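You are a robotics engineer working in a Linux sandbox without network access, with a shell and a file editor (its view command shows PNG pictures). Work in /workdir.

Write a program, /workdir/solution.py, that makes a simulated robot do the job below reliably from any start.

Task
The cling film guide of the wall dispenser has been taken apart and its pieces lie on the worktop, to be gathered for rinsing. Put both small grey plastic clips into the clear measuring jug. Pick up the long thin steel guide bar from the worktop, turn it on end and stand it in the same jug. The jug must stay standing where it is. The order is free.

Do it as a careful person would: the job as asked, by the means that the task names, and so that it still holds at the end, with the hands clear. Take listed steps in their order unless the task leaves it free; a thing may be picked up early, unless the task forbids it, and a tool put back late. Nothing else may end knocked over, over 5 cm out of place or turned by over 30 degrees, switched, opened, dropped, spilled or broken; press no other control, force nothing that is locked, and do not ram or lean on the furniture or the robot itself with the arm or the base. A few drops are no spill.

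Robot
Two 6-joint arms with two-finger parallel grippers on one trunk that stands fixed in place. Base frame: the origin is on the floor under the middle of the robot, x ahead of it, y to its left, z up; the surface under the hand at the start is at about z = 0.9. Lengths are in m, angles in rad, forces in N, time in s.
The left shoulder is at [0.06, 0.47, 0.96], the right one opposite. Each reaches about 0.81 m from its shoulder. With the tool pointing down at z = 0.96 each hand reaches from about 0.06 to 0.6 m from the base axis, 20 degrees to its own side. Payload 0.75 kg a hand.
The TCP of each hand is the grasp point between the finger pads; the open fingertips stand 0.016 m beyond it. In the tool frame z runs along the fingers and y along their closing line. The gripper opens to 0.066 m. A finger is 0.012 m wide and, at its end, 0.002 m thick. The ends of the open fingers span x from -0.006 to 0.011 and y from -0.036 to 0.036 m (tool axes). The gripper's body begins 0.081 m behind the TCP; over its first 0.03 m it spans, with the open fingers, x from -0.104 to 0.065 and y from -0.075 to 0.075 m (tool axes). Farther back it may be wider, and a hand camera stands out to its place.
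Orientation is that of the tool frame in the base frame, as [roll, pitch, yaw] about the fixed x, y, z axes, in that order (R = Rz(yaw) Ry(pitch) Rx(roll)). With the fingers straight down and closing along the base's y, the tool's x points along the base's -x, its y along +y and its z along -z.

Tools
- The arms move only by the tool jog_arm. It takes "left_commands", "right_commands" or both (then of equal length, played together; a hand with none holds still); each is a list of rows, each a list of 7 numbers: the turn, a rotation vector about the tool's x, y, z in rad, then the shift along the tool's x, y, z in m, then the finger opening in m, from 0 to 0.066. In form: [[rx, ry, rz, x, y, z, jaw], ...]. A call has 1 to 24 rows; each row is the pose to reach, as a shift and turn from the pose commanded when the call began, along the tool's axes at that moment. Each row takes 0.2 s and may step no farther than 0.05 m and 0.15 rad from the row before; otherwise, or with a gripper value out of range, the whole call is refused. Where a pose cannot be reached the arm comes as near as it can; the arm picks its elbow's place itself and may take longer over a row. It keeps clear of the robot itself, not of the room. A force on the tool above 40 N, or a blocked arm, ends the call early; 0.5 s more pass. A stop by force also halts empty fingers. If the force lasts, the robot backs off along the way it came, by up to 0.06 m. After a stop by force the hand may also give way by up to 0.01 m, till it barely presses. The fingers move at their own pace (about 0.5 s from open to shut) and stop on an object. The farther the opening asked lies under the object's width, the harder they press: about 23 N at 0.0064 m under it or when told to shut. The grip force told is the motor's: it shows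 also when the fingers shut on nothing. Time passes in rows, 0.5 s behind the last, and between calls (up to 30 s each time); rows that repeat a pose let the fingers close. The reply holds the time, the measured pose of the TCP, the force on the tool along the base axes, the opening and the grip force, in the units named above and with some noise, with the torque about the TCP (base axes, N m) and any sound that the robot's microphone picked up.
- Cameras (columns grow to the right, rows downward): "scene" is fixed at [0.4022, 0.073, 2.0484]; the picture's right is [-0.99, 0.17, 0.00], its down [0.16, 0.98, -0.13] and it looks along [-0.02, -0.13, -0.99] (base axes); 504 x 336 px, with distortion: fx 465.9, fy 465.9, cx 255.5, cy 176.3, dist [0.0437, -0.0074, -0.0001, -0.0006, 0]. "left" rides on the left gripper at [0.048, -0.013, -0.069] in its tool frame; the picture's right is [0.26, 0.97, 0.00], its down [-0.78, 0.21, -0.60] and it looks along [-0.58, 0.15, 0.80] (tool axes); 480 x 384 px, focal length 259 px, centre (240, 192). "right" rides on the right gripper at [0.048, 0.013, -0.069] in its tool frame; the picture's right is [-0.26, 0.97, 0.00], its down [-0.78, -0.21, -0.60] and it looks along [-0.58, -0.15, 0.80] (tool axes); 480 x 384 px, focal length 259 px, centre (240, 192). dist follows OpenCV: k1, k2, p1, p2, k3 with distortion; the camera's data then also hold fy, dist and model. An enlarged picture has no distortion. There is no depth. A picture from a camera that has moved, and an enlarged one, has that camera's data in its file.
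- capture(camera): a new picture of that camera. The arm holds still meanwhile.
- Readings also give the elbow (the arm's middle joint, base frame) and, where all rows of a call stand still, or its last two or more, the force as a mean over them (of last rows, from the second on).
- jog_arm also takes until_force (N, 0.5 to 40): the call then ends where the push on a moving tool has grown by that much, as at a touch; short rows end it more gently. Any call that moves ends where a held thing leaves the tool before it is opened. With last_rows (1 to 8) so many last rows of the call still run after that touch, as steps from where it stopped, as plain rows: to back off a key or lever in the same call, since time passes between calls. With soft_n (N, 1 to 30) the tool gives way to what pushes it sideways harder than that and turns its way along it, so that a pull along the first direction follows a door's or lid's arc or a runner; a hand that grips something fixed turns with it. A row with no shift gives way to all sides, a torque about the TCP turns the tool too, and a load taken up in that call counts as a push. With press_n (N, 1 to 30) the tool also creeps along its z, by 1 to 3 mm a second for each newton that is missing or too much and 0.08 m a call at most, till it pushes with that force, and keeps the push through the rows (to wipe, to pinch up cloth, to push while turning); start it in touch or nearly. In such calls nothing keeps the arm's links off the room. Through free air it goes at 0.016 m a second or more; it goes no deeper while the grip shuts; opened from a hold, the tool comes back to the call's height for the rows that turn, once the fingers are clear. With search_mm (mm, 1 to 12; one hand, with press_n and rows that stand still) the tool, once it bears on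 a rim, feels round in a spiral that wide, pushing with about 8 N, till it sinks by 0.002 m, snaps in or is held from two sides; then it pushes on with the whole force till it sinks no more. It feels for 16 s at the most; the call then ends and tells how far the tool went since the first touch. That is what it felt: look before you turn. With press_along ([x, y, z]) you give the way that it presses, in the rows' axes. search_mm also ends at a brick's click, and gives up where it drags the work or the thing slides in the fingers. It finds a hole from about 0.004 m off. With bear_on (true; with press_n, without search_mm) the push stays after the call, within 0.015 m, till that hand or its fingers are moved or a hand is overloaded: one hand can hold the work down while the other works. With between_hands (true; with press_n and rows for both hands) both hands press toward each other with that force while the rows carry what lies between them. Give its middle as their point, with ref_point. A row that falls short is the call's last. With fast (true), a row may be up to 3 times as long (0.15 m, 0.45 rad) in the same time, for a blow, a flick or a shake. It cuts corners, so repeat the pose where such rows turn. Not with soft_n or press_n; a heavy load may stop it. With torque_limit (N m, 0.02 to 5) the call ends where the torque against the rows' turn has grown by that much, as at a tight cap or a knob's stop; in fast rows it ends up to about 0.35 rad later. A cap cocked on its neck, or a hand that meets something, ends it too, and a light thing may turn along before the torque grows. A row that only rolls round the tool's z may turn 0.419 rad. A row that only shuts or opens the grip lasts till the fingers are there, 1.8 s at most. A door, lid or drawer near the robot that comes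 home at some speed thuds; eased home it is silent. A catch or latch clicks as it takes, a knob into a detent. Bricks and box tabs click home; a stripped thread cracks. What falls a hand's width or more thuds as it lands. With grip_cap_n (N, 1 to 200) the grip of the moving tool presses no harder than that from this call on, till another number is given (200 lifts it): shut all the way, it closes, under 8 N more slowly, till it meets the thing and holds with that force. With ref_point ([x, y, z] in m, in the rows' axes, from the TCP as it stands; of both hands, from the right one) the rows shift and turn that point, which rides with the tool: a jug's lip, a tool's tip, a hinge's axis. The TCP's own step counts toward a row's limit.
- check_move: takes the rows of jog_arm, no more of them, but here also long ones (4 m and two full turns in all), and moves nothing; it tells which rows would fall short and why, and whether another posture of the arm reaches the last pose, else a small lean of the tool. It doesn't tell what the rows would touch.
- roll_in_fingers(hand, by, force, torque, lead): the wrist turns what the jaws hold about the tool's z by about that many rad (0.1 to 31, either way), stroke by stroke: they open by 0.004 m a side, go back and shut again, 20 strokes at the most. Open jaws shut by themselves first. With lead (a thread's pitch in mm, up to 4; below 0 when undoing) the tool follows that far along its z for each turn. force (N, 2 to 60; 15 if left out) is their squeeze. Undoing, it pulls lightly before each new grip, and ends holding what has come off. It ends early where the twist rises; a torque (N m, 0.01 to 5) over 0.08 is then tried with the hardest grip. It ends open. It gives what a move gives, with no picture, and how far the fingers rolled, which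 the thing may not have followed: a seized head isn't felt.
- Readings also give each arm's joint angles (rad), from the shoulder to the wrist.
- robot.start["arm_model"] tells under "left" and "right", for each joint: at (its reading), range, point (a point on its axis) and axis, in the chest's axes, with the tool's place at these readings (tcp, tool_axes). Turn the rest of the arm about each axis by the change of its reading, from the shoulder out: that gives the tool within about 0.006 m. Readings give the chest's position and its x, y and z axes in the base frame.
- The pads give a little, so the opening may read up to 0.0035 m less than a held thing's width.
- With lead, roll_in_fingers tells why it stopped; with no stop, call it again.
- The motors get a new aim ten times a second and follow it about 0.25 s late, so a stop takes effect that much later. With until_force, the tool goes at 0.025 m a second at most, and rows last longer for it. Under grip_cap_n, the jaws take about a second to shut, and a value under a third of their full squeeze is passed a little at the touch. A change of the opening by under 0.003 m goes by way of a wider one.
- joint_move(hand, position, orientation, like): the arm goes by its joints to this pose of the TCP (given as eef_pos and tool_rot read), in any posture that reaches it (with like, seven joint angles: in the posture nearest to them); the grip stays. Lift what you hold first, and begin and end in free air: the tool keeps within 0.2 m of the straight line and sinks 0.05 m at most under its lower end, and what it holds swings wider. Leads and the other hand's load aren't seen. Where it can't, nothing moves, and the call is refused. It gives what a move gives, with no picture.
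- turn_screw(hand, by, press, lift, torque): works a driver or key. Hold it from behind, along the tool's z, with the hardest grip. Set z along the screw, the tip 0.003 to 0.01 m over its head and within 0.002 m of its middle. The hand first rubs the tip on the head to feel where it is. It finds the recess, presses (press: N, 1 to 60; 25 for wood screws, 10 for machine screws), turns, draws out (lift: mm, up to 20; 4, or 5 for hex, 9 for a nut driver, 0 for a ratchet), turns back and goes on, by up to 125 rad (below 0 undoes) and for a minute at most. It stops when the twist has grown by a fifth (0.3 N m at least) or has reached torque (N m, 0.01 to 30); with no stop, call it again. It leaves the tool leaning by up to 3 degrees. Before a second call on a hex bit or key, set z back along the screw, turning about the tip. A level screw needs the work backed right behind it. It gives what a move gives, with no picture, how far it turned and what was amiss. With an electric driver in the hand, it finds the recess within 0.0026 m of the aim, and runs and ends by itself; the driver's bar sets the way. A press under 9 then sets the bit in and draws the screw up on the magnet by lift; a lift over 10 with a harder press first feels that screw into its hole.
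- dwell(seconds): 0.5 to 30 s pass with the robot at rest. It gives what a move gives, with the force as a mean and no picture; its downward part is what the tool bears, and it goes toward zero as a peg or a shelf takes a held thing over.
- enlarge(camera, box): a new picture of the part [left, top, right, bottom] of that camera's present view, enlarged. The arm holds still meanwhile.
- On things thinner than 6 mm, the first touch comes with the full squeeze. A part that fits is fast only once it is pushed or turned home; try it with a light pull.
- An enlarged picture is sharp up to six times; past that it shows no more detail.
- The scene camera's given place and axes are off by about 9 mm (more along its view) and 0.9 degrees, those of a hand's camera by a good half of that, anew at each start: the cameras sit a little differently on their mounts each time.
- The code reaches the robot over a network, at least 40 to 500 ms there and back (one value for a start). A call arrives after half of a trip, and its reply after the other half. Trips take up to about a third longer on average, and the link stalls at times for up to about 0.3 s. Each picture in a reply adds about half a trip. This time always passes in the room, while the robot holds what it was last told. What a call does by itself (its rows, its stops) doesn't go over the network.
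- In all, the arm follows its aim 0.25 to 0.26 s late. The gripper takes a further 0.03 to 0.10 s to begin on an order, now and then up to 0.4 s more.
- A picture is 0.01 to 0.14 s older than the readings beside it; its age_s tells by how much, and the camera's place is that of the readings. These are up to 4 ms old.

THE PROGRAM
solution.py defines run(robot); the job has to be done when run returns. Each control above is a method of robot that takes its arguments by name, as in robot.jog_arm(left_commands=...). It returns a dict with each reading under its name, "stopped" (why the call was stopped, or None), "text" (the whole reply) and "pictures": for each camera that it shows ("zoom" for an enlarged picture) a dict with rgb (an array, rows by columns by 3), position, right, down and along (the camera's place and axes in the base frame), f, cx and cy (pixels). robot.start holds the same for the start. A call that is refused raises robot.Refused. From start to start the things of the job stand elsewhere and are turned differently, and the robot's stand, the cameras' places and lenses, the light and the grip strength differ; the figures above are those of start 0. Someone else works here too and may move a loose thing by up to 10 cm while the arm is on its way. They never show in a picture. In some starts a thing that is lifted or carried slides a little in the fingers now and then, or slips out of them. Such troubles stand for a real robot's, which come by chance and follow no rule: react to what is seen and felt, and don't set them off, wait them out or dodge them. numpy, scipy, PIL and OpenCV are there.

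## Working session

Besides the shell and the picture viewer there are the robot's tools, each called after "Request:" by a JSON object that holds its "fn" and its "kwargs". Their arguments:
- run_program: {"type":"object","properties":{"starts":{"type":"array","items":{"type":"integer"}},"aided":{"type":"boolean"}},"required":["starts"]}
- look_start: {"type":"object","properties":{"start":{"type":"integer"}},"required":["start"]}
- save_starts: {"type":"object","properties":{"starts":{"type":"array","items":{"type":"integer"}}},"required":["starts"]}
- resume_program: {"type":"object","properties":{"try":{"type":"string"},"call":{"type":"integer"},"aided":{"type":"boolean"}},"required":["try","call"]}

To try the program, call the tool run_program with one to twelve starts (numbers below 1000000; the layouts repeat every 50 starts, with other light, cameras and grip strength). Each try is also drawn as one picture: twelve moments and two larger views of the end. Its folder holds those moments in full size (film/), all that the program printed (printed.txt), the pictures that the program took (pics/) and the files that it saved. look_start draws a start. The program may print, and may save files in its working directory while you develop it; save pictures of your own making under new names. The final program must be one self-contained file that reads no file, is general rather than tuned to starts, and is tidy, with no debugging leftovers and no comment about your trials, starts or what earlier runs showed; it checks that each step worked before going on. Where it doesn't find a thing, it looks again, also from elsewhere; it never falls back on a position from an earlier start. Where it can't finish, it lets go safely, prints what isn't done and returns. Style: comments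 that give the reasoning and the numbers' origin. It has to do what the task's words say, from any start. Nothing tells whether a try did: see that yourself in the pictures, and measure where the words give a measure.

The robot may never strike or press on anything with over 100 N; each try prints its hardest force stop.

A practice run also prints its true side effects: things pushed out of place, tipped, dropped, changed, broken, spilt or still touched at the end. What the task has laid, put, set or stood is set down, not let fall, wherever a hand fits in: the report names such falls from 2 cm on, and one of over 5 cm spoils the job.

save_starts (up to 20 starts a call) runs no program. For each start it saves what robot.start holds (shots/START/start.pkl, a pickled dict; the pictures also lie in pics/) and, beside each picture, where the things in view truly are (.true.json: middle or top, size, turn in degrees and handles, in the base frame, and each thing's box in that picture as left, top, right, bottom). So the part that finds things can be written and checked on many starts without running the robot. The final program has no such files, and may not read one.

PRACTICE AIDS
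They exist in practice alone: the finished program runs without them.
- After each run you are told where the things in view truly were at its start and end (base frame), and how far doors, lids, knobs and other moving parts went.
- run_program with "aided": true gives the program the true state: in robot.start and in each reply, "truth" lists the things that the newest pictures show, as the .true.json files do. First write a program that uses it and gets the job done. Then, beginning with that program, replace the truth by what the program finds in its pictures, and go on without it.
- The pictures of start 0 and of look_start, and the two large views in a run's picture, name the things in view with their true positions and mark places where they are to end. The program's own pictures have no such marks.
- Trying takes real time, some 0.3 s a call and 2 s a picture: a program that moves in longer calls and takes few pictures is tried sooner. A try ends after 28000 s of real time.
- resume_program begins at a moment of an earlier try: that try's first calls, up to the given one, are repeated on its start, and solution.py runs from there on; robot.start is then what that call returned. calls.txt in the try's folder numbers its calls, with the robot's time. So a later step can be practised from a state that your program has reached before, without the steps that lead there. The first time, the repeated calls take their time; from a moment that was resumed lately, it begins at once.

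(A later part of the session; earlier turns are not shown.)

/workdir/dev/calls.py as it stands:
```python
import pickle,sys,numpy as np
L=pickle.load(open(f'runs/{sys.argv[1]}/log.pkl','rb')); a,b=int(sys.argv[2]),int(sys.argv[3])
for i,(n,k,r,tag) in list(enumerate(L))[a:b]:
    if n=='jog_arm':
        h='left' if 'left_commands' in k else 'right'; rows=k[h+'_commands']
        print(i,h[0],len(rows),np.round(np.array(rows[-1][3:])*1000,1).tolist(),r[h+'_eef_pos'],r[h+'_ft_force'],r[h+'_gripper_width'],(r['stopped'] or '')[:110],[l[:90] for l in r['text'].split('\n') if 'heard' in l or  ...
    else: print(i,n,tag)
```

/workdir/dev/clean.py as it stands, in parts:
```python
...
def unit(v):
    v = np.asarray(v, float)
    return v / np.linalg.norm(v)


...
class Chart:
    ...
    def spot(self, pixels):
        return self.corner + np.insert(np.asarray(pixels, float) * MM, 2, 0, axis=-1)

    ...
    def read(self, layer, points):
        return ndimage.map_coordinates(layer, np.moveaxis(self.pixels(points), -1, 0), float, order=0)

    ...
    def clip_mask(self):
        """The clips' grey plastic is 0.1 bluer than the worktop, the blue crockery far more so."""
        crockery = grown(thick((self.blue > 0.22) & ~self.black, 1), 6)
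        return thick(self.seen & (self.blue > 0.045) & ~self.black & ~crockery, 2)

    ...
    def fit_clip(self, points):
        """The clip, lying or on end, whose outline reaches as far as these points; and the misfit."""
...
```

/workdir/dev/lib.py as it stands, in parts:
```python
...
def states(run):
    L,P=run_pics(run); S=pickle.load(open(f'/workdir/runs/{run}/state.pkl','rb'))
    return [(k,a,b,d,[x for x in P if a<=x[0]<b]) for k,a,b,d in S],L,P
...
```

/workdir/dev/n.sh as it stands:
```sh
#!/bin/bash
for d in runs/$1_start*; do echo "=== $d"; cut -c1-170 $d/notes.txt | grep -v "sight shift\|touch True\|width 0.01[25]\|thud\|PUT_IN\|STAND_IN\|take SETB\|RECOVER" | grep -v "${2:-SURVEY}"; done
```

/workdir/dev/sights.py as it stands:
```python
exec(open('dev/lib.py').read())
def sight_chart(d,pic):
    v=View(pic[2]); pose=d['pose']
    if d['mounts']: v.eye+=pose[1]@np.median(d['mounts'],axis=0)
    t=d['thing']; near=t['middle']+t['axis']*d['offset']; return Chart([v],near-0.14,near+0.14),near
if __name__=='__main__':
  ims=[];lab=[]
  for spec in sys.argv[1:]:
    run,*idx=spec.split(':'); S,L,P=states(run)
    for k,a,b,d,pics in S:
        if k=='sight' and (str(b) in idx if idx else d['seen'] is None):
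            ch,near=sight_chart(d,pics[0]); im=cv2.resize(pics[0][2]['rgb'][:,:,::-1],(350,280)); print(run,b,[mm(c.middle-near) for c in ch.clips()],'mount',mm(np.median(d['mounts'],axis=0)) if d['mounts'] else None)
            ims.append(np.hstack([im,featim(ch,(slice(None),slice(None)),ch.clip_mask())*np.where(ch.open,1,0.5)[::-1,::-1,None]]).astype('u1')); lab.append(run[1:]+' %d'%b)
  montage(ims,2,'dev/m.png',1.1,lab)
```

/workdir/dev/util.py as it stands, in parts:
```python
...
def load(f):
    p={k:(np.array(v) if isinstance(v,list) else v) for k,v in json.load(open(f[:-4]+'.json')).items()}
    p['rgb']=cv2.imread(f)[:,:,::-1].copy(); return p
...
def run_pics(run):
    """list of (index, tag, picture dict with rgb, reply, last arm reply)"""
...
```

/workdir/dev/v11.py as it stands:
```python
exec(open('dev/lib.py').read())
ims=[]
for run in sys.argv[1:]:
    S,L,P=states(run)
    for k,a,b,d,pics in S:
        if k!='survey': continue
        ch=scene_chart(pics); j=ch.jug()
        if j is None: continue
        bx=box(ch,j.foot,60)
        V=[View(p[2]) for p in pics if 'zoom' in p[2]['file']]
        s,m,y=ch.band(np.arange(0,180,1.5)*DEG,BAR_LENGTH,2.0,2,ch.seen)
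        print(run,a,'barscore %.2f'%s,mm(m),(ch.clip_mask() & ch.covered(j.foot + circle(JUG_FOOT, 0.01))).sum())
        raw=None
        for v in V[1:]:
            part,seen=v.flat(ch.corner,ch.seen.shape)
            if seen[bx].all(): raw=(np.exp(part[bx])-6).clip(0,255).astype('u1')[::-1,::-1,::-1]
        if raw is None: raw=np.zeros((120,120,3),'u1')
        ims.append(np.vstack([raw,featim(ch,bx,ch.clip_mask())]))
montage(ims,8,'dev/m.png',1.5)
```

Request:
{"fn": "run_program", "kwargs": {"starts": [9,10,11,12,13,14,15,16], "aided": true}}

```text
start 9: the program ran to its end; ended at 254 s after 166 calls; force stops 0; side effects: none; picture: runs/014_start9/film.png
truly, at the start (base frame, m): film clip middle [0.403, 0.099, 0.907], turned -78.0 degrees; measuring jug middle [0.524, -0.046, 0.972], turned 54.0 degrees; film clip middle [0.27, -0.083, 0.907], turned -10.0 degrees; guide bar middle [0.341, -0.045, 0.907], turned -90.0 degrees; lid middle [0.59, 0.5, 0.959], turned -84.0 degrees; food box middle [0.59, 0.5, 0.93], turned -84.0 degrees; bread roll middle [0.59, 0.32, 0.923]; tomato middle [0.63, -0.51, 0.931], turned -90.0 degrees; side plate middle [0.62, -0.52, 0.91], turned -70.0 degrees; cherry tomato middle [0.594, -0.291, 0.922], turned -10.0 degrees; cherry tomato middle [0.61, -0.318, 0.922], turned -90.0 degrees; cereal bowl middle [0.61, -0.3, 0.934], turned -90.0 degrees; cherry tomato middle [0.626, -0.291, 0.922], turned -50.0 degrees
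truly, at the end (base frame, m): film clip middle [0.511, -0.063, 0.91], turned 60.0 degrees; measuring jug middle [0.523, -0.046, 0.972], turned 55.0 degrees; film clip middle [0.541, -0.04, 0.911], turned 126.0 degrees; guide bar middle [0.459, -0.071, 1.059], turned -176.0 degrees; bread roll middle [0.59, 0.32, 0.923]; tomato middle [0.63, -0.51, 0.931], turned -90.0 degrees; side plate middle [0.62, -0.52, 0.91], turned -70.0 degrees; cherry tomato middle [0.594, -0.291, 0.922], turned -10.0 degrees; cherry tomato middle [0.61, -0.318, 0.922], turned -90.0 degrees; cereal bowl middle [0.61, -0.3, 0.934], turned -90.0 degrees; cherry tomato middle [0.626, -0.291, 0.922], turned -50.0 degrees
truly, parts that move: film clip's sprung half turns from -6 (shut) to 28 (open) degrees: -6 at the start, -6 to -6 on the way, -6 at the end; film clip's sprung half turns from -6 (shut) to 28 (open) degrees: -6 at the start, -6 to -6 on the way, -6 at the end; top right kitchen unit drawer slides from 0 (shut) to 575 (open) mm: 0 at the start, 0 to 0 on the way, 0 at the end; film clip's sprung half turns from -6 (shut) to 28 (open) degrees: -6 at the start, -6 to -6 on the way, -6 at the end; film clip's sprung half turns from -6 (shut) to 28 (open) degrees: -6 at the start, -6.1 to -6 on the way, -6.1 at the end; second right kitchen unit drawer slides from 0 (shut) to 575 (open) mm: 0 at the start, 0 to 0 on the way, 0 at the end; film clip's sprung half turns from -6 (shut) to 28 (open) degrees: -6.1 at the start, -6.1 to -6.1 on the way, -6.1 at the end; film clip's sprung half turns from -6 (shut) to 28 (open) degrees: -6.1 at the start, -6.1 to -6.1 on the way, -6.1 at the end
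setback: the right hand does not find the thing where it lay
done: both clips and the bar are in the jug

start 10: the program ran to its end; ended at 281 s after 206 calls; force stops 0; side effects: none; picture: runs/014_start10/film.png
truly, at the start (base frame, m): film clip middle [0.315, 0.147, 0.907], turned 12.0 degrees; measuring jug middle [0.573, -0.105, 0.972], turned 78.0 degrees; film clip middle [0.446, -0.135, 0.907], turned 139.0 degrees; guide bar middle [0.374, -0.06, 0.907], turned -81.0 degrees; lid middle [0.59, 0.45, 0.959], turned -84.0 degrees; food box middle [0.59, 0.45, 0.93], turned -84.0 degrees; cherry tomato middle [0.594, -0.341, 0.922], turned -10.0 degrees; cherry tomato middle [0.61, -0.368, 0.922], turned -90.0 degrees; cereal bowl middle [0.61, -0.35, 0.934], turned -90.0 degrees; tomato middle [0.63, -0.56, 0.931], turned -90.0 degrees; film clip's sprung half middle [0.317, 0.138, 0.908], turned to -6.0 degrees (shut -6.0, open 28.0); side plate middle [0.62, -0.57, 0.91], turned -70.0 degrees; bread roll middle [0.59, 0.27, 0.923]; cherry tomato middle [0.626, -0.341, 0.922], turned -50.0 degrees; film clip's sprung half middle [0.453, -0.128, 0.908], turned to -6.0 degrees (shut -6.0, open 28.0)
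truly, at the end (base frame, m): film clip middle [0.258, 0.151, 0.907], turned 106.0 degrees; measuring jug middle [0.573, -0.105, 0.972], turned 79.0 degrees; film clip middle [0.563, -0.131, 0.91], turned -53.0 degrees; guide bar middle [0.535, -0.167, 1.059], turned -140.0 degrees; lid middle [0.59, 0.45, 0.959], turned -84.0 degrees; food box middle [0.59, 0.45, 0.93], turned -84.0 degrees; cherry tomato middle [0.594, -0.341, 0.922], turned -10.0 degrees; cherry tomato middle [0.61, -0.368, 0.922], turned -90.0 degrees; cereal bowl middle [0.61, -0.35, 0.934], turned -90.0 degrees; film clip's sprung half middle [0.267, 0.154, 0.908], turned to -6.0 degrees (shut -6.0, open 28.0); tomato middle [0.63, -0.56, 0.931], turned -90.0 degrees; side plate middle [0.62, -0.57, 0.91], turned -70.0 degrees; bread roll middle [0.59, 0.27, 0.923]; cherry tomato middle [0.626, -0.341, 0.922], turned -50.0 degrees; lunch box catch middle [0.703, 0.483, 0.944], turned to 0.0 degrees (shut 0.0, open 90.0)
truly, parts that move: film clip's sprung half turns from -6 (shut) to 28 (open) degrees: -6 at the start, -6 to -6 on the way, -6 at the end; film clip's sprung half turns from -6 (shut) to 28 (open) degrees: -6 at the start, -6 to -6 on the way, -6 at the end; film clip's sprung half turns from -6 (shut) to 28 (open) degrees: -6.1 at the start, -6.1 to -6.1 on the way, -6.1 at the end; film clip's sprung half turns from -6 (shut) to 28 (open) degrees: -6.1 at the start, -6.1 to -6.1 on the way, -6.1 at the end; film clip's sprung half turns from -6 (shut) to 28 (open) degrees: -6.1 at the start, -6.1 to -6.1 on the way, -6.1 at the end; film clip's sprung half turns from -6 (shut) to 28 (open) degrees: -6.1 at the start, -6.1 to -6.1 on the way, -6.1 at the end; film clip's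 sprung half turns from -6 (shut) to 28 (open) degrees: -6.1 at the start, -6.1 to -6.1 on the way, -6.1 at the end; film clip's sprung half turns from -6 (shut) to 28 (open) degrees: -6.1 at the start, -6.1 to -6.1 on the way, -6.1 at the end
setback: the right hand does not find the thing where it lay
setback: the right hand does not find the thing where it lay
setback: the right hand does not find the thing where it lay
setback: the thing lies just out of the right arm's reach
setback: the right hand does not find the thing where it lay
not done: 1 of the 2 clips seen in the jug

start 11: the program ran to its end; ended at 252 s after 198 calls; force stops 0; side effects: none; picture: runs/014_start11/film.png
truly, at the start (base frame, m): film clip middle [0.275, 0.043, 0.907], turned -162.0 degrees; measuring jug middle [0.526, -0.041, 0.972], turned 17.0 degrees; film clip middle [0.283, -0.047, 0.907], turned -45.0 degrees; guide bar middle [0.365, -0.075, 0.907], turned -83.0 degrees; lid middle [0.59, 0.5, 0.959], turned -84.0 degrees; food box middle [0.59, 0.5, 0.93], turned -84.0 degrees; bread roll middle [0.59, 0.32, 0.923]; tomato middle [0.63, -0.51, 0.931], turned -90.0 degrees; side plate middle [0.62, -0.52, 0.91], turned -70.0 degrees; cherry tomato middle [0.594, -0.291, 0.922], turned -10.0 degrees; cherry tomato middle [0.61, -0.318, 0.922], turned -90.0 degrees; cereal bowl middle [0.61, -0.3, 0.934], turned -90.0 degrees
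truly, at the end (base frame, m): film clip middle [0.508, -0.018, 0.91], turned -178.0 degrees; measuring jug middle [0.526, -0.041, 0.972], turned 17.0 degrees; film clip middle [0.505, -0.07, 0.91], turned -46.0 degrees; guide bar middle [0.472, -0.004, 1.06], turned -34.0 degrees; lid middle [0.59, 0.5, 0.959], turned -84.0 degrees; food box middle [0.59, 0.5, 0.93], turned -84.0 degrees; tomato middle [0.63, -0.51, 0.931], turned -90.0 degrees; bread roll middle [0.59, 0.32, 0.923]; side plate middle [0.62, -0.52, 0.91], turned -70.0 degrees; cherry tomato middle [0.594, -0.291, 0.922], turned -10.0 degrees; cherry tomato middle [0.61, -0.318, 0.922], turned -90.0 degrees; cereal bowl middle [0.61, -0.3, 0.934], turned -90.0 degrees
truly, parts that move: film clip's sprung half turns from -6 (shut) to 28 (open) degrees: -6 at the start, -6 to -6 on the way, -6 at the end; film clip's sprung half turns from -6 (shut) to 28 (open) degrees: -6 at the start, -6 to -6 on the way, -6 at the end; film clip's sprung half turns from -6 (shut) to 28 (open) degrees: -6.1 at the start, -6.1 to -6.1 on the way, -6.1 at the end; film clip's sprung half turns from -6 (shut) to 28 (open) degrees: -6.1 at the start, -6.1 to -6.1 on the way, -6.1 at the end; film clip's sprung half turns from -6 (shut) to 28 (open) degrees: -6.1 at the start, -6.1 to -6.1 on the way, -6.1 at the end; film clip's sprung half turns from -6 (shut) to 28 (open) degrees: -6.1 at the start, -6.1 to -6.1 on the way, -6.1 at the end; film clip's sprung half turns from -6 (shut) to 28 (open) degrees: -6.1 at the start, -6.1 to -6.1 on the way, -6.1 at the end; film clip's sprung half turns from -6 (shut) to 28 (open) degrees: -6.1 at the start, -6.1 to -6.1 on the way, -6.1 at the end
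setback: the right hand could not line up with the thing
done: both clips and the bar are in the jug

start 12: the program ran to its end; ended at 212 s after 166 calls; force stops 0; side effects: none; picture: runs/014_start12/film.png
truly, at the start (base frame, m): film clip middle [0.243, 0.155, 0.907], turned -23.0 degrees; measuring jug middle [0.493, 0.02, 0.972], turned -155.0 degrees; film clip middle [0.397, -0.14, 0.907], turned 95.0 degrees; guide bar middle [0.36, -0.04, 0.907], turned -90.0 degrees; lid middle [0.59, 0.45, 0.959], turned -84.0 degrees; food box middle [0.59, 0.45, 0.93], turned -84.0 degrees; cherry tomato middle [0.594, -0.341, 0.922], turned -10.0 degrees; cherry tomato middle [0.61, -0.368, 0.922], turned -90.0 degrees; cereal bowl middle [0.61, -0.35, 0.934], turned -90.0 degrees; tomato middle [0.63, -0.56, 0.931], turned -90.0 degrees; film clip's sprung half middle [0.239, 0.146, 0.908], turned to -6.0 degrees (shut -6.0, open 28.0); side plate middle [0.62, -0.57, 0.91], turned -70.0 degrees; bread roll middle [0.59, 0.27, 0.923]; cherry tomato middle [0.626, -0.341, 0.922], turned -50.0 degrees; film clip's sprung half middle [0.406, -0.139, 0.908], turned to -6.0 degrees (shut -6.0, open 28.0)
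truly, at the end (base frame, m): film clip middle [0.489, -0.003, 0.91], turned -50.0 degrees; measuring jug middle [0.492, 0.02, 0.972], turned -157.0 degrees; film clip middle [0.532, 0.005, 0.912], turned 17.0 degrees; guide bar middle [0.45, 0.016, 1.059], turned -161.0 degrees; lid middle [0.59, 0.45, 0.959], turned -84.0 degrees; food box middle [0.59, 0.45, 0.93], turned -84.0 degrees; cherry tomato middle [0.594, -0.341, 0.922], turned -10.0 degrees; cherry tomato middle [0.61, -0.368, 0.922], turned -90.0 degrees; cereal bowl middle [0.61, -0.35, 0.934], turned -90.0 degrees; tomato middle [0.63, -0.56, 0.931], turned -90.0 degrees; bread roll middle [0.59, 0.27, 0.923]; side plate middle [0.62, -0.57, 0.91], turned -70.0 degrees; cherry tomato middle [0.626, -0.341, 0.922], turned -50.0 degrees
truly, parts that move: film clip's sprung half turns from -6 (shut) to 28 (open) degrees: -6 at the start, -6 to -6 on the way, -6 at the end; film clip's sprung half turns from -6 (shut) to 28 (open) degrees: -6 at the start, -6 to -6 on the way, -6 at the end; film clip's sprung half turns from -6 (shut) to 28 (open) degrees: -6 at the start, -6 to -6 on the way, -6 at the end; top right kitchen unit drawer slides from 0 (shut) to 575 (open) mm: 0 at the start, 0 to 0 on the way, 0 at the end; top left kitchen unit drawer slides from 0 (shut) to 575 (open) mm: 0 at the start, 0 to 0 on the way, 0 at the end; film clip's sprung half turns from -6 (shut) to 28 (open) degrees: -6.1 at the start, -6.1 to -6.1 on the way, -6.1 at the end; film clip's sprung half turns from -6 (shut) to 28 (open) degrees: -6.1 at the start, -6.1 to -6.1 on the way, -6.1 at the end; film clip's sprung half turns from -6 (shut) to 28 (open) degrees: -6.1 at the start, -6.1 to -6.1 on the way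, -6.1 at the end
setback: the left hand does not find the thing where it lay
done: both clips and the bar are in the jug

start 13: the program ran to its end; ended at 223 s after 170 calls; force stops 0; side effects: none; picture: runs/014_start13/film.png
truly, at the start (base frame, m): measuring jug middle [0.546, 0.036, 0.972], turned -53.0 degrees; film clip middle [0.315, -0.101, 0.907], turned -94.0 degrees; guide bar middle [0.42, -0.113, 0.907], turned -91.0 degrees; lid middle [0.59, 0.45, 0.959], turned -84.0 degrees; food box middle [0.59, 0.45, 0.93], turned -84.0 degrees; cherry tomato middle [0.594, -0.341, 0.922], turned -10.0 degrees; cherry tomato middle [0.61, -0.368, 0.922], turned -90.0 degrees; cereal bowl middle [0.61, -0.35, 0.934], turned -90.0 degrees; tomato middle [0.63, -0.56, 0.931], turned -90.0 degrees; film clip's sprung half middle [0.312, 0.147, 0.908], turned to -6.0 degrees (shut -6.0, open 28.0); side plate middle [0.62, -0.57, 0.91], turned -70.0 degrees; cherry tomato middle [0.626, -0.341, 0.922], turned -50.0 degrees; bread roll middle [0.59, 0.27, 0.923]
truly, at the end (base frame, m): measuring jug middle [0.543, 0.035, 0.972], turned -54.0 degrees; film clip middle [0.53, 0.039, 0.911], turned 2.0 degrees; guide bar middle [0.479, 0.033, 1.058], turned -160.0 degrees; lid middle [0.59, 0.45, 0.959], turned -84.0 degrees; food box middle [0.59, 0.45, 0.93], turned -84.0 degrees; cherry tomato middle [0.594, -0.341, 0.922], turned -10.0 degrees; cherry tomato middle [0.61, -0.368, 0.922], turned -90.0 degrees; cereal bowl middle [0.61, -0.35, 0.934], turned -90.0 degrees; tomato middle [0.63, -0.56, 0.931], turned -90.0 degrees; side plate middle [0.62, -0.57, 0.91], turned -70.0 degrees; bread roll middle [0.59, 0.27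, 0.923]; cherry tomato middle [0.626, -0.341, 0.922], turned -50.0 degrees; lunch box catch middle [0.703, 0.483, 0.944], turned to 0.0 degrees (shut 0.0, open 90.0)
truly, parts that move: film clip's sprung half turns from -6 (shut) to 28 (open) degrees: -6 at the start, -6 to -6 on the way, -6 at the end; film clip's sprung half turns from -6 (shut) to 28 (open) degrees: -6 at the start, -6 to -6 on the way, -6 at the end; film clip's sprung half turns from -6 (shut) to 28 (open) degrees: -6 at the start, -6 to -6 on the way, -6 at the end; film clip's sprung half turns from -6 (shut) to 28 (open) degrees: -6.1 at the start, -6.1 to -6.1 on the way, -6.1 at the end; film clip's sprung half turns from -6 (shut) to 28 (open) degrees: -6.1 at the start, -6.1 to -6.1 on the way, -6.1 at the end; film clip's sprung half turns from -6 (shut) to 28 (open) degrees: -6.1 at the start, -6.1 to -6.1 on the way, -6.1 at the end; film clip's sprung half turns from -6 (shut) to 28 (open) degrees: -6.1 at the start, -6.1 to -6.1 on the way, -6.1 at the end; film clip's sprung half turns from -6 (shut) to 28 (open) degrees: -6 at the start, -6 to -6 on the way, -6 at the end
not done: 1 of the 2 clips seen in the jug

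start 14: the program ran to its end; ended at 199 s after 157 calls; force stops 0; side effects: none; picture: runs/014_start14/film.png
truly, at the start (base frame, m): film clip middle [0.268, -0.03, 0.907], turned -151.0 degrees; measuring jug middle [0.546, -0.057, 0.972], turned -153.0 degrees; film clip middle [0.242, -0.232, 0.907], turned -62.0 degrees; guide bar middle [0.317, -0.113, 0.907], turned 93.0 degrees; lid middle [0.59, 0.45, 0.959], turned -84.0 degrees; food box middle [0.59, 0.45, 0.93], turned -84.0 degrees; cherry tomato middle [0.594, -0.341, 0.922], turned -10.0 degrees; cherry tomato middle [0.61, -0.368, 0.922], turned -90.0 degrees; cereal bowl middle [0.61, -0.35, 0.934], turned -90.0 degrees; tomato middle [0.63, -0.56, 0.931], turned -90.0 degrees; side plate middle [0.62, -0.57, 0.91], turned -70.0 degrees; bread roll middle [0.59, 0.27, 0.923]; cherry tomato middle [0.626, -0.341, 0.922], turned -50.0 degrees
truly, at the end (base frame, m): film clip middle [0.526, -0.061, 0.91], turned -91.0 degrees; measuring jug middle [0.546, -0.057, 0.972], turned -153.0 degrees; film clip middle [0.548, -0.073, 0.912], turned -136.0 degrees; guide bar middle [0.502, -0.056, 1.058], turned 11.0 degrees; lid middle [0.59, 0.45, 0.959], turned -84.0 degrees; food box middle [0.59, 0.45, 0.93], turned -84.0 degrees; cherry tomato middle [0.594, -0.341, 0.922], turned -10.0 degrees; cherry tomato middle [0.61, -0.368, 0.922], turned -90.0 degrees; cereal bowl middle [0.61, -0.35, 0.934], turned -90.0 degrees; tomato middle [0.63, -0.56, 0.931], turned -90.0 degrees; bread roll middle [0.59, 0.27, 0.923]; side plate middle [0.62, -0.57, 0.91], turned -70.0 degrees; cherry tomato middle [0.626, -0.341, 0.922], turned -50.0 degrees
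truly, parts that move: film clip's sprung half turns from -6 (shut) to 28 (open) degrees: -6 at the start, -6.1 to -6 on the way, -6 at the end; top right kitchen unit drawer slides from 0 (shut) to 575 (open) mm: 0 at the start, 0 to 0 on the way, 0 at the end; second right kitchen unit drawer slides from 0 (shut) to 575 (open) mm: 0 at the start, 0 to 0 on the way, 0 at the end; film clip's sprung half turns from -6 (shut) to 28 (open) degrees: -6 at the start, -6 to -6 on the way, -6 at the end; film clip's sprung half turns from -6 (shut) to 28 (open) degrees: -6 at the start, -6 to -6 on the way, -6 at the end; film clip's sprung half turns from -6 (shut) to 28 (open) degrees: -6.1 at the start, -6.1 to -6.1 on the way, -6.1 at the end; film clip's sprung half turns from -6 (shut) to 28 (open) degrees: -6.1 at the start, -6.1 to -6.1 on the way, -6.1 at the end; film clip's sprung half turns from -6 (shut) to 28 (open) degrees: -6.1 at the start, -6.1 to -6.1 on the way, -6.1 at the end
done: both clips and the bar are in the jug

start 15: the program ran to its end; ended at 207 s after 161 calls; force stops 0; side effects: none; picture: runs/014_start15/film.png
truly, at the start (base frame, m): film clip middle [0.32, -0.055, 0.907], turned -98.0 degrees; measuring jug middle [0.557, -0.105, 0.972], turned 6.0 degrees; film clip middle [0.262, -0.081, 0.907], turned 122.0 degrees; guide bar middle [0.388, -0.007, 0.907], turned -88.0 degrees; lid middle [0.59, 0.45, 0.959], turned -84.0 degrees; food box middle [0.59, 0.45, 0.93], turned -84.0 degrees; cherry tomato middle [0.594, -0.341, 0.922], turned -10.0 degrees; cherry tomato middle [0.61, -0.368, 0.922], turned -90.0 degrees; cereal bowl middle [0.61, -0.35, 0.934], turned -90.0 degrees; tomato middle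 [0.63, -0.56, 0.931], turned -90.0 degrees; side plate middle [0.62, -0.57, 0.91], turned -70.0 degrees; cherry tomato middle [0.626, -0.341, 0.922], turned -50.0 degrees; bread roll middle [0.59, 0.27, 0.923]
truly, at the end (base frame, m): measuring jug middle [0.545, -0.099, 0.972], turned 23.0 degrees; film clip middle [0.541, -0.125, 0.912], turned 94.0 degrees; guide bar middle [0.497, -0.15, 1.058], turned -127.0 degrees; lid middle [0.59, 0.45, 0.959], turned -84.0 degrees; food box middle [0.59, 0.45, 0.93], turned -84.0 degrees; cherry tomato middle [0.594, -0.341, 0.922], turned -10.0 degrees; cherry tomato middle [0.61, -0.368, 0.922], turned -90.0 degrees; cereal bowl middle [0.61, -0.35, 0.934], turned -90.0 degrees; tomato middle [0.63, -0.56, 0.931], turned -90.0 degrees; bread roll middle [0.59, 0.27, 0.923]; side plate middle [0.62, -0.57, 0.91], turned -70.0 degrees; cherry tomato middle [0.626, -0.341, 0.922], turned -50.0 degrees
truly, parts that move: film clip's sprung half turns from -6 (shut) to 28 (open) degrees: -6 at the start, -6.1 to -6 on the way, -6 at the end; film clip's sprung half turns from -6 (shut) to 28 (open) degrees: -6 at the start, -6 to -6 on the way, -6 at the end; film clip's sprung half turns from -6 (shut) to 28 (open) degrees: -6 at the start, -6 to -6 on the way, -6 at the end; film clip's sprung half turns from -6 (shut) to 28 (open) degrees: -6.1 at the start, -6.1 to -6.1 on the way, -6.1 at the end; film clip's sprung half turns from -6 (shut) to 28 (open) degrees: -6.1 at the start, -6.1 to -6.1 on the way, -6.1 at the end; film clip's sprung half turns from -6 (shut) to 28 (open) degrees: -6.1 at the start, -6.1 to -6.1 on the way, -6.1 at the end; film clip's sprung half turns from -6 (shut) to 28 (open) degrees: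 -6.1 at the start, -6.1 to -6.1 on the way, -6.1 at the end; film clip's sprung half turns from -6 (shut) to 28 (open) degrees: -6.1 at the start, -6.1 to -6.1 on the way, -6.1 at the end
done: both clips and the bar are in the jug

start 16: the program ran to its end; ended at 181 s after 149 calls; force stops 0; side effects: none; picture: runs/014_start16/film.png
truly, at the start (base frame, m): measuring jug middle [0.535, -0.058, 0.972], turned 111.0 degrees; film clip middle [0.424, -0.16, 0.907], turned 127.0 degrees; guide bar middle [0.347, -0.12, 0.907], turned -90.0 degrees; lid middle [0.59, 0.45, 0.959], turned -84.0 degrees; food box middle [0.59, 0.45, 0.93], turned -84.0 degrees; cherry tomato middle [0.594, -0.341, 0.922], turned -10.0 degrees; cherry tomato middle [0.61, -0.368, 0.922], turned -90.0 degrees; cereal bowl middle [0.61, -0.35, 0.934], turned -90.0 degrees; tomato middle [0.63, -0.56, 0.931], turned -90.0 degrees; side plate middle [0.62, -0.57, 0.91], turned -70.0 degrees; cherry tomato middle [0.626, -0.341, 0.922], turned -50.0 degrees; bread roll middle [0.59, 0.27, 0.923]; film clip's sprung half middle [0.432, -0.154, 0.908], turned to -6.0 degrees (shut -6.0, open 28.0)
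truly, at the end (base frame, m): measuring jug middle [0.535, -0.059, 0.972], turned 110.0 degrees; film clip middle [0.537, -0.089, 0.912], turned -4.0 degrees; guide bar middle [0.485, -0.083, 1.058], turned -165.0 degrees; lid middle [0.59, 0.45, 0.959], turned -84.0 degrees; food box middle [0.59, 0.45, 0.93], turned -84.0 degrees; cherry tomato middle [0.594, -0.341, 0.922], turned -10.0 degrees; cherry tomato middle [0.61, -0.368, 0.922], turned -90.0 degrees; cereal bowl middle [0.61, -0.35, 0.934], turned -90.0 degrees; tomato middle [0.63, -0.56, 0.931], turned -90.0 degrees; side plate middle [0.62, -0.57, 0.91], turned -70.0 degrees; bread roll middle [0.59, 0.27, 0.923]; cherry tomato middle [0.626, -0.341, 0.922], turned -50.0 degrees
truly, parts that move: film clip's sprung half turns from -6 (shut) to 28 (open) degrees: -6 at the start, -6 to -6 on the way, -6 at the end; film clip's sprung half turns from -6 (shut) to 28 (open) degrees: -6 at the start, -6 to -6 on the way, -6 at the end; film clip's sprung half turns from -6 (shut) to 28 (open) degrees: -6 at the start, -6 to -6 on the way, -6 at the end; film clip's sprung half turns from -6 (shut) to 28 (open) degrees: -6.1 at the start, -6.1 to -6.1 on the way, -6.1 at the end; film clip's sprung half turns from -6 (shut) to 28 (open) degrees: -6.1 at the start, -6.1 to -6.1 on the way, -6.1 at the end; film clip's sprung half turns from -6 (shut) to 28 (open) degrees: -6.1 at the start, -6.1 to -6.1 on the way, -6.1 at the end; film clip's sprung half turns from -6 (shut) to 28 (open) degrees: -6.1 at the start, -6.1 to -6.1 on the way, -6.1 at the end; film clip's sprung half turns from -6 (shut) to 28 (open) degrees: -6.1 at the start, -6.1 to -6.1 on the way, -6.1 at the end
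done: both clips and the bar are in the jug
```

```bash
cd /workdir; dev/n.sh 014 | grep -v "TAKE clip.*cost 0\.[0-3]"; echo; cut -c1-150 runs/014_start10/notes.txt | sed -n 1,60p | grep -v "touch\|RECOVER\|take SETBACK the right hand does"
```

```text
=== runs/014_start10
 10 TAKE clip right [451, -145] [180. -22.  10.] 0.0 0.038 cost 2.0
 50 TAKE clip right [319, 130] [198.  33. -10.] 0.0 0.038 cost 4.2
 57 sight SETBACK the right hand does not find the thing where it lay
 69 TAKE clip right [267, 140] [180.  33.   0.] 0.0 0.038 cost 2.0
 71 sight SETBACK the right hand does not find the thing where it lay
 81 TAKE clip right [266, 140] [180.  33.   0.] 0.0 0.038 cost 2.0
 83 sight SETBACK the right hand does not find the thing where it lay
 93 TAKE clip right [266, 140] [ 90.  33. -10.] 0.0 0.052 cost 5.5
106 TAKE clip right [266, 140] [180.  33.   0.] 0.0 0.038 cost 2.0
108 sight SETBACK the right hand does not find the thing where it lay
118 SEARCH
132 TAKE bar right [379, -74] [180.  25.   0.] -0.03 0.038 cost 0.1
161   foot seen off [11, -16] true off [7, -25, -26]
167   foot seen off [1, 0] true off [-3, -8, -25]
178   AT FLOOR foot(side,lat,z) [-15, 9, 5] rim r 27 lean 16
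193 SEARCH
=== runs/014_start11
 59 TAKE clip right [271, 54] [180.  12.   0.] 0.0 0.038 cost 0.4
105 TAKE bar right [365, -68] [180.  25.   0.] -0.03 0.038 cost 0.4
143 TAKE bar left [365, -68] [ 0. 25. -8.] 0.03 0.038 cost 0.7
171   foot seen off [7, 5] true off [4, 11, -13]
185   AT FLOOR foot(side,lat,z) [-14, -17, 4] rim r 34 lean 17
=== runs/014_start12
 14 sight SETBACK the left hand does not find the thing where it lay
 66 TAKE clip right [382, -142] [0. 0. 0.] 0.0 0.038 cost 0.8
110 TAKE bar right [342, -44] [180.  25.   8.] -0.03 0.038 cost 0.7
138   foot seen off [-11, 0] true off [-20, -2, 12]
153   AT FLOOR foot(side,lat,z) [-5, -11, 5] rim r 48 lean 20
=== runs/014_start13
 55 TAKE clip left [318, -87] [ 0. 24.  0.] 0.0 0.038 cost 1.1
 96 SEARCH
103 TAKE bar right [432, -102] [180.  15.   0.] -0.03 0.038 cost 0.8
129   foot seen off [5, 17] true off [8, 21, 12]
135   foot seen off [2, 2] true off [2, 4, 14]
151   AT FLOOR foot(side,lat,z) [-13, -5, 3] rim r 26 lean 15
164 SEARCH
=== runs/014_start14
 75   width 0.0141
103 TAKE bar right [320, -124] [180.  25.   0.] -0.03 0.038 cost 0.1
133   foot seen off [-8, 5] true off [-4, 8, 19]
145   AT FLOOR foot(side,lat,z) [-7, -14, 4] rim r 43 lean 19
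=== runs/014_start15
 88 TAKE bar right [421, -12] [180.  15.   8.] -0.03 0.038 cost 2.1
128   foot seen off [54, -10] true off [60, -9, 7]
135   foot seen off [3, 1] true off [4, 1, 11]
149   AT FLOOR foot(side,lat,z) [-12, 7, 2] rim r 15 lean 10
=== runs/014_start16
 50 TAKE clip right [439, -154] [180.   0.  10.] 0.0 0.038 cost 2.3
 91 TAKE bar right [363, -120] [180.  25.   0.] -0.03 0.038 cost 0.1
116   foot seen off [5, 23] true off [4, 23, 11]
122   foot seen off [1, 1] true off [1, -1, 13]
136   AT FLOOR foot(side,lat,z) [-11, -3, 4] rim r 27 lean 15
=== runs/014_start9
 16 sight SETBACK the right hand does not find the thing where it lay
110 TAKE bar right [347, -40] [180.  25.   0.] -0.03 0.038 cost 0.1
137   foot seen off [1, 5] true off [-1, 6, 9]
153   AT FLOOR foot(side,lat,z) [-15, -10, 5] rim r 30 lean 17

 10 SURVEY jug [572, -133] [2, -15] bar [379, -74] [5, -14] clips [[319, 130], [451, -145]] true [[316, 143, 907], [448, -132, 907]] in 0 standing Fal
 10 TAKE clip right [451, -145] [180. -22.  10.] 0.0 0.038 cost 2.0
 12   sight shift [-3, 23] off(tool) [7, -30] h 91 ang 1
 15   sight shift [-2, -1] off(tool) [0, 4] h 29 ang 3
 19   sight shift [1, -1] off(tool) [1, 7] h 6 ang 7
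 23   width 0.0156
 23 PUT_IN_JUG
 36   ! heard: thud
 50 SURVEY jug [572, -133] [1, -15] bar [379, -74] [5, -14] clips [[319, 130]] true [[316, 143, 907], [561, -133, 910]] in 1 standing False
 50 TAKE clip right [319, 130] [198.  33. -10.] 0.0 0.038 cost 4.2
 52   sight shift [0, 28] off(tool) [-47, 40] h 80 ang 6
 57 sight SETBACK the right hand does not find the thing where it lay
 69 SURVEY jug [572, -133] [1, -15] bar [379, -74] [5, -14] clips [[267, 140]] true [[262, 152, 907], [561, -133, 910]] in 1 standing False
 69 TAKE clip right [267, 140] [180.  33.   0.] 0.0 0.038 cost 2.0
 71 sight SETBACK the right hand does not find the thing where it lay
 81 SURVEY jug [572, -133] [1, -15] bar [379, -74] [5, -14] clips [[266, 140]] true [[262, 152, 907], [561, -133, 910]] in 1 standing False
 81 TAKE clip right [266, 140] [180.  33.   0.] 0.0 0.038 cost 2.0
 83 sight SETBACK the right hand does not find the thing where it lay
 93 SURVEY jug [572, -133] [1, -15] bar [379, -74] [5, -14] clips [[266, 140]] true [[262, 152, 907], [561, -133, 910]] in 1 standing False
 93 TAKE clip right [266, 140] [ 90.  33. -10.] 0.0 0.052 cost 5.5
 95   sight shift [-4, 24] off(tool) [-33, 41] h 76 ang 2
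 95 take SETBACK the thing lies just out of the right arm's reach
106 SURVEY jug [572, -133] [1, -15] bar [379, -74] [5, -14] clips [[266, 140]] true [[262, 152, 907], [561, -133, 910]] in 1 standing False
106 TAKE clip right [266, 140] [180.  33.   0.] 0.0 0.038 cost 2.0
108 sight SETBACK the right hand does not find the thing where it lay
118 SURVEY jug [572, -133] [1, -15] bar [379, -74] [5, -14] clips [[266, 140]] true [[262, 152, 907], [561, -133, 910]] in 1 standing False
118 SEARCH
132 TAKE bar right [379, -74] [180.  25.   0.] -0.03 0.038 cost 0.1
134   sight shift [3, 0] off(tool) [-38, -9] h 93 ang 2
139   sight shift [-4, -1] off(tool) [0, 3] h 28 ang 1
143   sight shift [-1, 0] off(tool) [-1, 5] h 6 ang 0
151   width 0.0126
151 STAND_IN_JUG
161   foot seen off [11, -16] true off [7, -25, -26]
167   foot seen off [1, 0] true off [-3, -8, -25]
178   AT FLOOR foot(side,lat,z) [-15, 9, 5] rim r 27 lean 16
193 SURVEY jug [572, -133] [2, -15] bar None None clips [[266, 140]] true [[262, 152, 907], [561, -133, 910]] in 1 standing True
193 SEARCH
```

```bash
cd /workdir && python dev/sights.py 014_start10 014_start9 014_start12
```

```text
014_start10 57 [] mount [-2, 0, 2]
014_start10 71 [] mount [-2, 0, 2]
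014_start10 83 [] mount [-2, 0, 2]
014_start10 108 [] mount [-2, 0, 1]
014_start9 16 [[29, 83, 0]] mount [4, 1, -15]
014_start12 14 [] mount [-3, -3, -1]
```

View /workdir/dev/m.png

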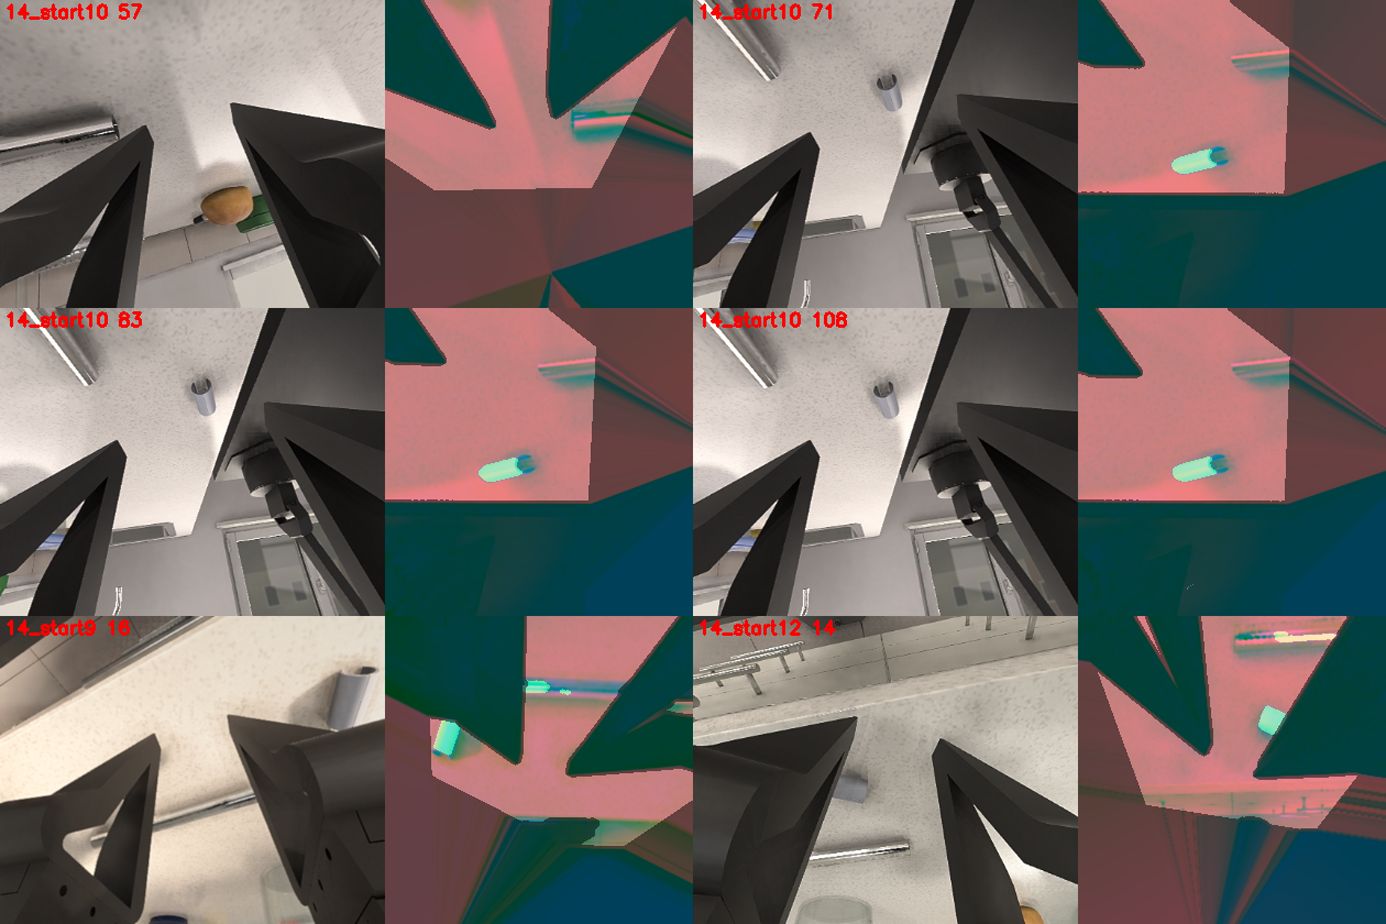

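```bash
cd /workdir && cat > dev/v18.py <<'E'
exec(open('dev/sights.py').read().split("if __name__")[0])
rows=[]
for run in sorted(os.path.basename(r) for p in sys.argv[1:] for r in glob.glob('runs/%s*'%p)):
    S,L,P=states(run)
    for k,a,b,d,pics in S:
        if k=='sight' and d['thing']['length']<0.1:
            ch,near=sight_chart(d,pics[0]); parts,n=ndimage.label(ch.clip_mask()); best=None
            for i in range(1,n+1):
                pts=ch.spot(np.argwhere(parts==i))
                if len(pts)>100 and np.linalg.norm(pts.mean(0)-near)<0.05:
                    c,m=ch.fit_clip(pts); best=(len(pts),m,c)
            ang=np.degrees(np.arccos(unit(ch.eye-near)[2]))
            if best: rows.append((ang,best[0],best[1]*1000,run,b,d['seen'] is None,best[2].axis[2]))
R=np.array([r[:3] for r in rows])
for lo,hi in((0,25),(25,35),(35,45),(45,55),(55,90)):
    m=(R[:,0]>=lo)&(R[:,0]<hi)
    if m.any(): print(lo,hi,m.sum(),'area',np.percentile(R[m,1],[0,50,100]),'misfit',np.percentile(R[m,2],[50,90,100]).round(1))
for r in rows:
    if r[2]>2.2 or r[5] or r[6]>0.5: print('%.0f %d %.1f'%r[:3],*r[3:])
E
python dev/v18.py 013 014; echo; cut -c1-120 runs/014_start11/notes.txt | sed -n '/^105/,/^143/p'; cut -c1-150 runs/014_start15/notes.txt | sed -n '/^ 88/,$p'; grep SURVEY runs/014_start15/notes.txt | cut -c1-90
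```

```text
0 25 56 area [190. 539. 573.] misfit [0.7 1.1 5.8]
25 35 39 area [130. 559. 599.] misfit [0.9 1.5 3.9]
35 45 9 area [587. 632. 677.] misfit [1.1 1.6 1.7]
45 55 8 area [574. 696. 821.] misfit [1.3 3.  3. ]
14 190 3.5 013_start2 55 False 0.0
26 130 3.9 013_start2 62 False 0.0
46 589 2.8 014_start10 71 True 0.0
45 574 3.0 014_start10 83 True 0.0
46 591 2.9 014_start10 108 True 0.0
17 398 5.8 014_start9 29 False 0.0

105 SURVEY jug [511, -38] [-2, 7] bar [365, -68] [0, 7] clips [] true [[508, -14, 910], [502, -73, 910]] in 2 standing F
105 TAKE bar right [365, -68] [180.  25.   0.] -0.03 0.038 cost 0.4
107   sight shift [1, 0] off(tool) [-33, -5] h 93 ang 4
110   sight shift [-3, 0] off(tool) [1, 3] h 29 ang 1
113   touch True over lowest 19
114   sight shift [0, 0] off(tool) [1, 0] h 4 ang 5
118   sight shift [1, 0] off(tool) [1, 2] h 31 ang 4
123   sight shift [-1, 0] off(tool) [0, -1] h 31 ang 2
127   touch True over lowest 19
128   sight shift [0, 0] off(tool) [1, -1] h 4 ang 4
132   sight shift [1, 0] off(tool) [0, 1] h 28 ang 4
132 take SETBACK the right hand could not line up with the thing
132 RECOVER
143 SURVEY jug [511, -38] [-2, 7] bar [365, -68] [0, 7] clips [] true [[508, -14, 910], [502, -73, 910]] in 2 standing F
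 88 SURVEY jug [571, -112] [28, -6] bar [421, -12] [33, -5] clips [[156, 539]] true [[512, -119, 912], [550, -130, 912]] in 2 standing False
 88 TAKE bar right [421, -12] [180.  15.   8.] -0.03 0.038 cost 2.1
 90   sight shift [-26, 1] off(tool) [-24, 14] h 101 ang 4
 93   sight shift [-3, 0] off(tool) [1, 3] h 29 ang 1
 96   touch True over lowest 20
 97   sight shift [2, 0] off(tool) [1, -1] h 5 ang 4
102   sight shift [-2, 0] off(tool) [0, 5] h 31 ang 4
105   sight shift [-1, 0] off(tool) [-1, 1] h 31 ang 1
109   touch True over lowest 21
110   sight shift [-1, 0] off(tool) [1, 2] h 6 ang 3
118   width 0.0129
118 STAND_IN_JUG
128   foot seen off [54, -10] true off [60, -9, 7]
135   foot seen off [3, 1] true off [4, 1, 11]
148   touch True over lowest 19
149   AT FLOOR foot(side,lat,z) [-12, 7, 2] rim r 15 lean 10
162 SURVEY jug [560, -110] [28, -6] bar None None clips [[155, 540]] true [[505, -125, 912], [545, -125, 912]] in 2 standing True
  8 SURVEY jug [571, -111] [28, -5] bar [421, -12] [33, -5] clips [[346, -61], [296, -84],
 48 SURVEY jug [571, -111] [28, -5] bar [421, -12] [33, -5] clips [[296, -84], [156, 540]]
 88 SURVEY jug [571, -112] [28, -6] bar [421, -12] [33, -5] clips [[156, 539]] true [[512,
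162 SURVEY jug [560, -110] [28, -6] bar None None clips [[155, 540]] true [[505, -125, 912
```

```bash
cd /workdir && sed -i 's/montage(ims,8/montage(ims,6/' dev/v11.py && python dev/v11.py 014_start13 && cp dev/m.png dev/m0.png
```

```text
014_start13 1 barscore 0.49 [432, -102, 907] 0
014_start13 48 barscore 0.49 [432, -102, 907] 0
014_start13 89 barscore 0.50 [432, -102, 907] 499
014_start13 157 barscore 0.49 [468, 50, 907] 505
```

View /workdir/dev/m0.png

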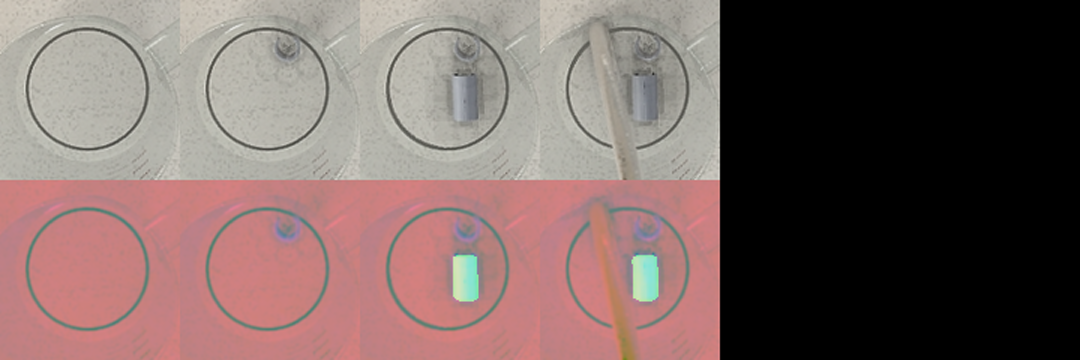

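```bash
cd /workdir && python - <<'E'
import pickle
L=pickle.load(open('runs/014_start15/log.pkl','rb')); last=None
for i,(n,k,r,t) in enumerate(L):
    for o in r.get('truth') or []:
        if o['name']=='measuring jug' and r.get('pictures'):
            v=([round(x,3) for x in o['centre']],o['yaw'])
            if v!=last: print(i,t,v); last=v
E
python dev/calls.py 014_start15 144 155 | cut -c1-130; ls runs/014_start15/film; python - <<'E'
exec(open('/workdir/dev/lib.py').read())
L,P=run_pics('014_start15'); f=[p for p in P if p[0]==148][0][2]['file']; print(f)
im=cv2.imread(f); print(im.shape); cv2.imwrite('/workdir/dev/m.png',im)
E
```

```text
0  ([0.557, -0.105, 0.972], 6.0)
73 jug_moved ([0.557, -0.105, 0.972], 7.0)
155 survey ([0.545, -0.099, 0.972], 23.0)
144 r 1 [-12.2, 0.2, 2.4, 0.0] [0.5086, -0.1295, 1.1592] [2.5, -0.2, 5.4] 0.0129  
145 r 8 [0.0, 0.0, 0.0, 0.0] [0.5086, -0.1291, 1.1347] [2.7, -0.4, 4.6] 0.0129  
146 r 8 [0.0, 0.0, 0.0, 0.0] [0.5084, -0.1291, 1.1154] [2.8, 1.5, 8.2] 0.0129  
147 r 8 [0.0, 0.0, 0.0, 0.0] [0.5083, -0.1289, 1.1154] [0.0, 0.3, 7.4] 0.0129  
148 enlarge stand_in_jug
149 r 3 [0.0, 0.0, 0.0, 18.0] [0.5082, -0.1281, 1.1155] [2.1, 2.3, 1.5] 0.0178  
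150 r 3 [0.0, 0.0, 0.0, 45.0] [0.5082, -0.1279, 1.1158] [3.4, 2.6, 1.4] 0.0446  
151 r 11 [9.8, -1.1, -86.4, 45.0] [0.4311, -0.1462, 1.1194] [10.3, 10.7, -1.2] 0.0446  
152 r 24 [20.1, 305.8, -177.2, 45.0] [0.3374, -0.4896, 1.1382] [2.1, 1.8, -7.6] 0.0446  
153 r 8 [23.0, 21.6, -31.5, 45.0] [0.2932, -0.4749, 1.161] [-7.4, 0.6, -9.9] 0.0446  
154 r 3 [0.0, 0.0, 0.0, 66.0] [0.294, -0.4749, 1.161] [-5.6, 0.4, -7.3] 0.0658  
00_0s.png
01_24s.png
02_36s.png
03_52s.png
04_69s.png
05_88s.png
06_99s.png
07_122s.png
08_136s.png
09_160s.png
10_178s.png
11_207s.png
/workdir/runs/014_start15/pics/174_zoom.png
(332, 504, 3)
```

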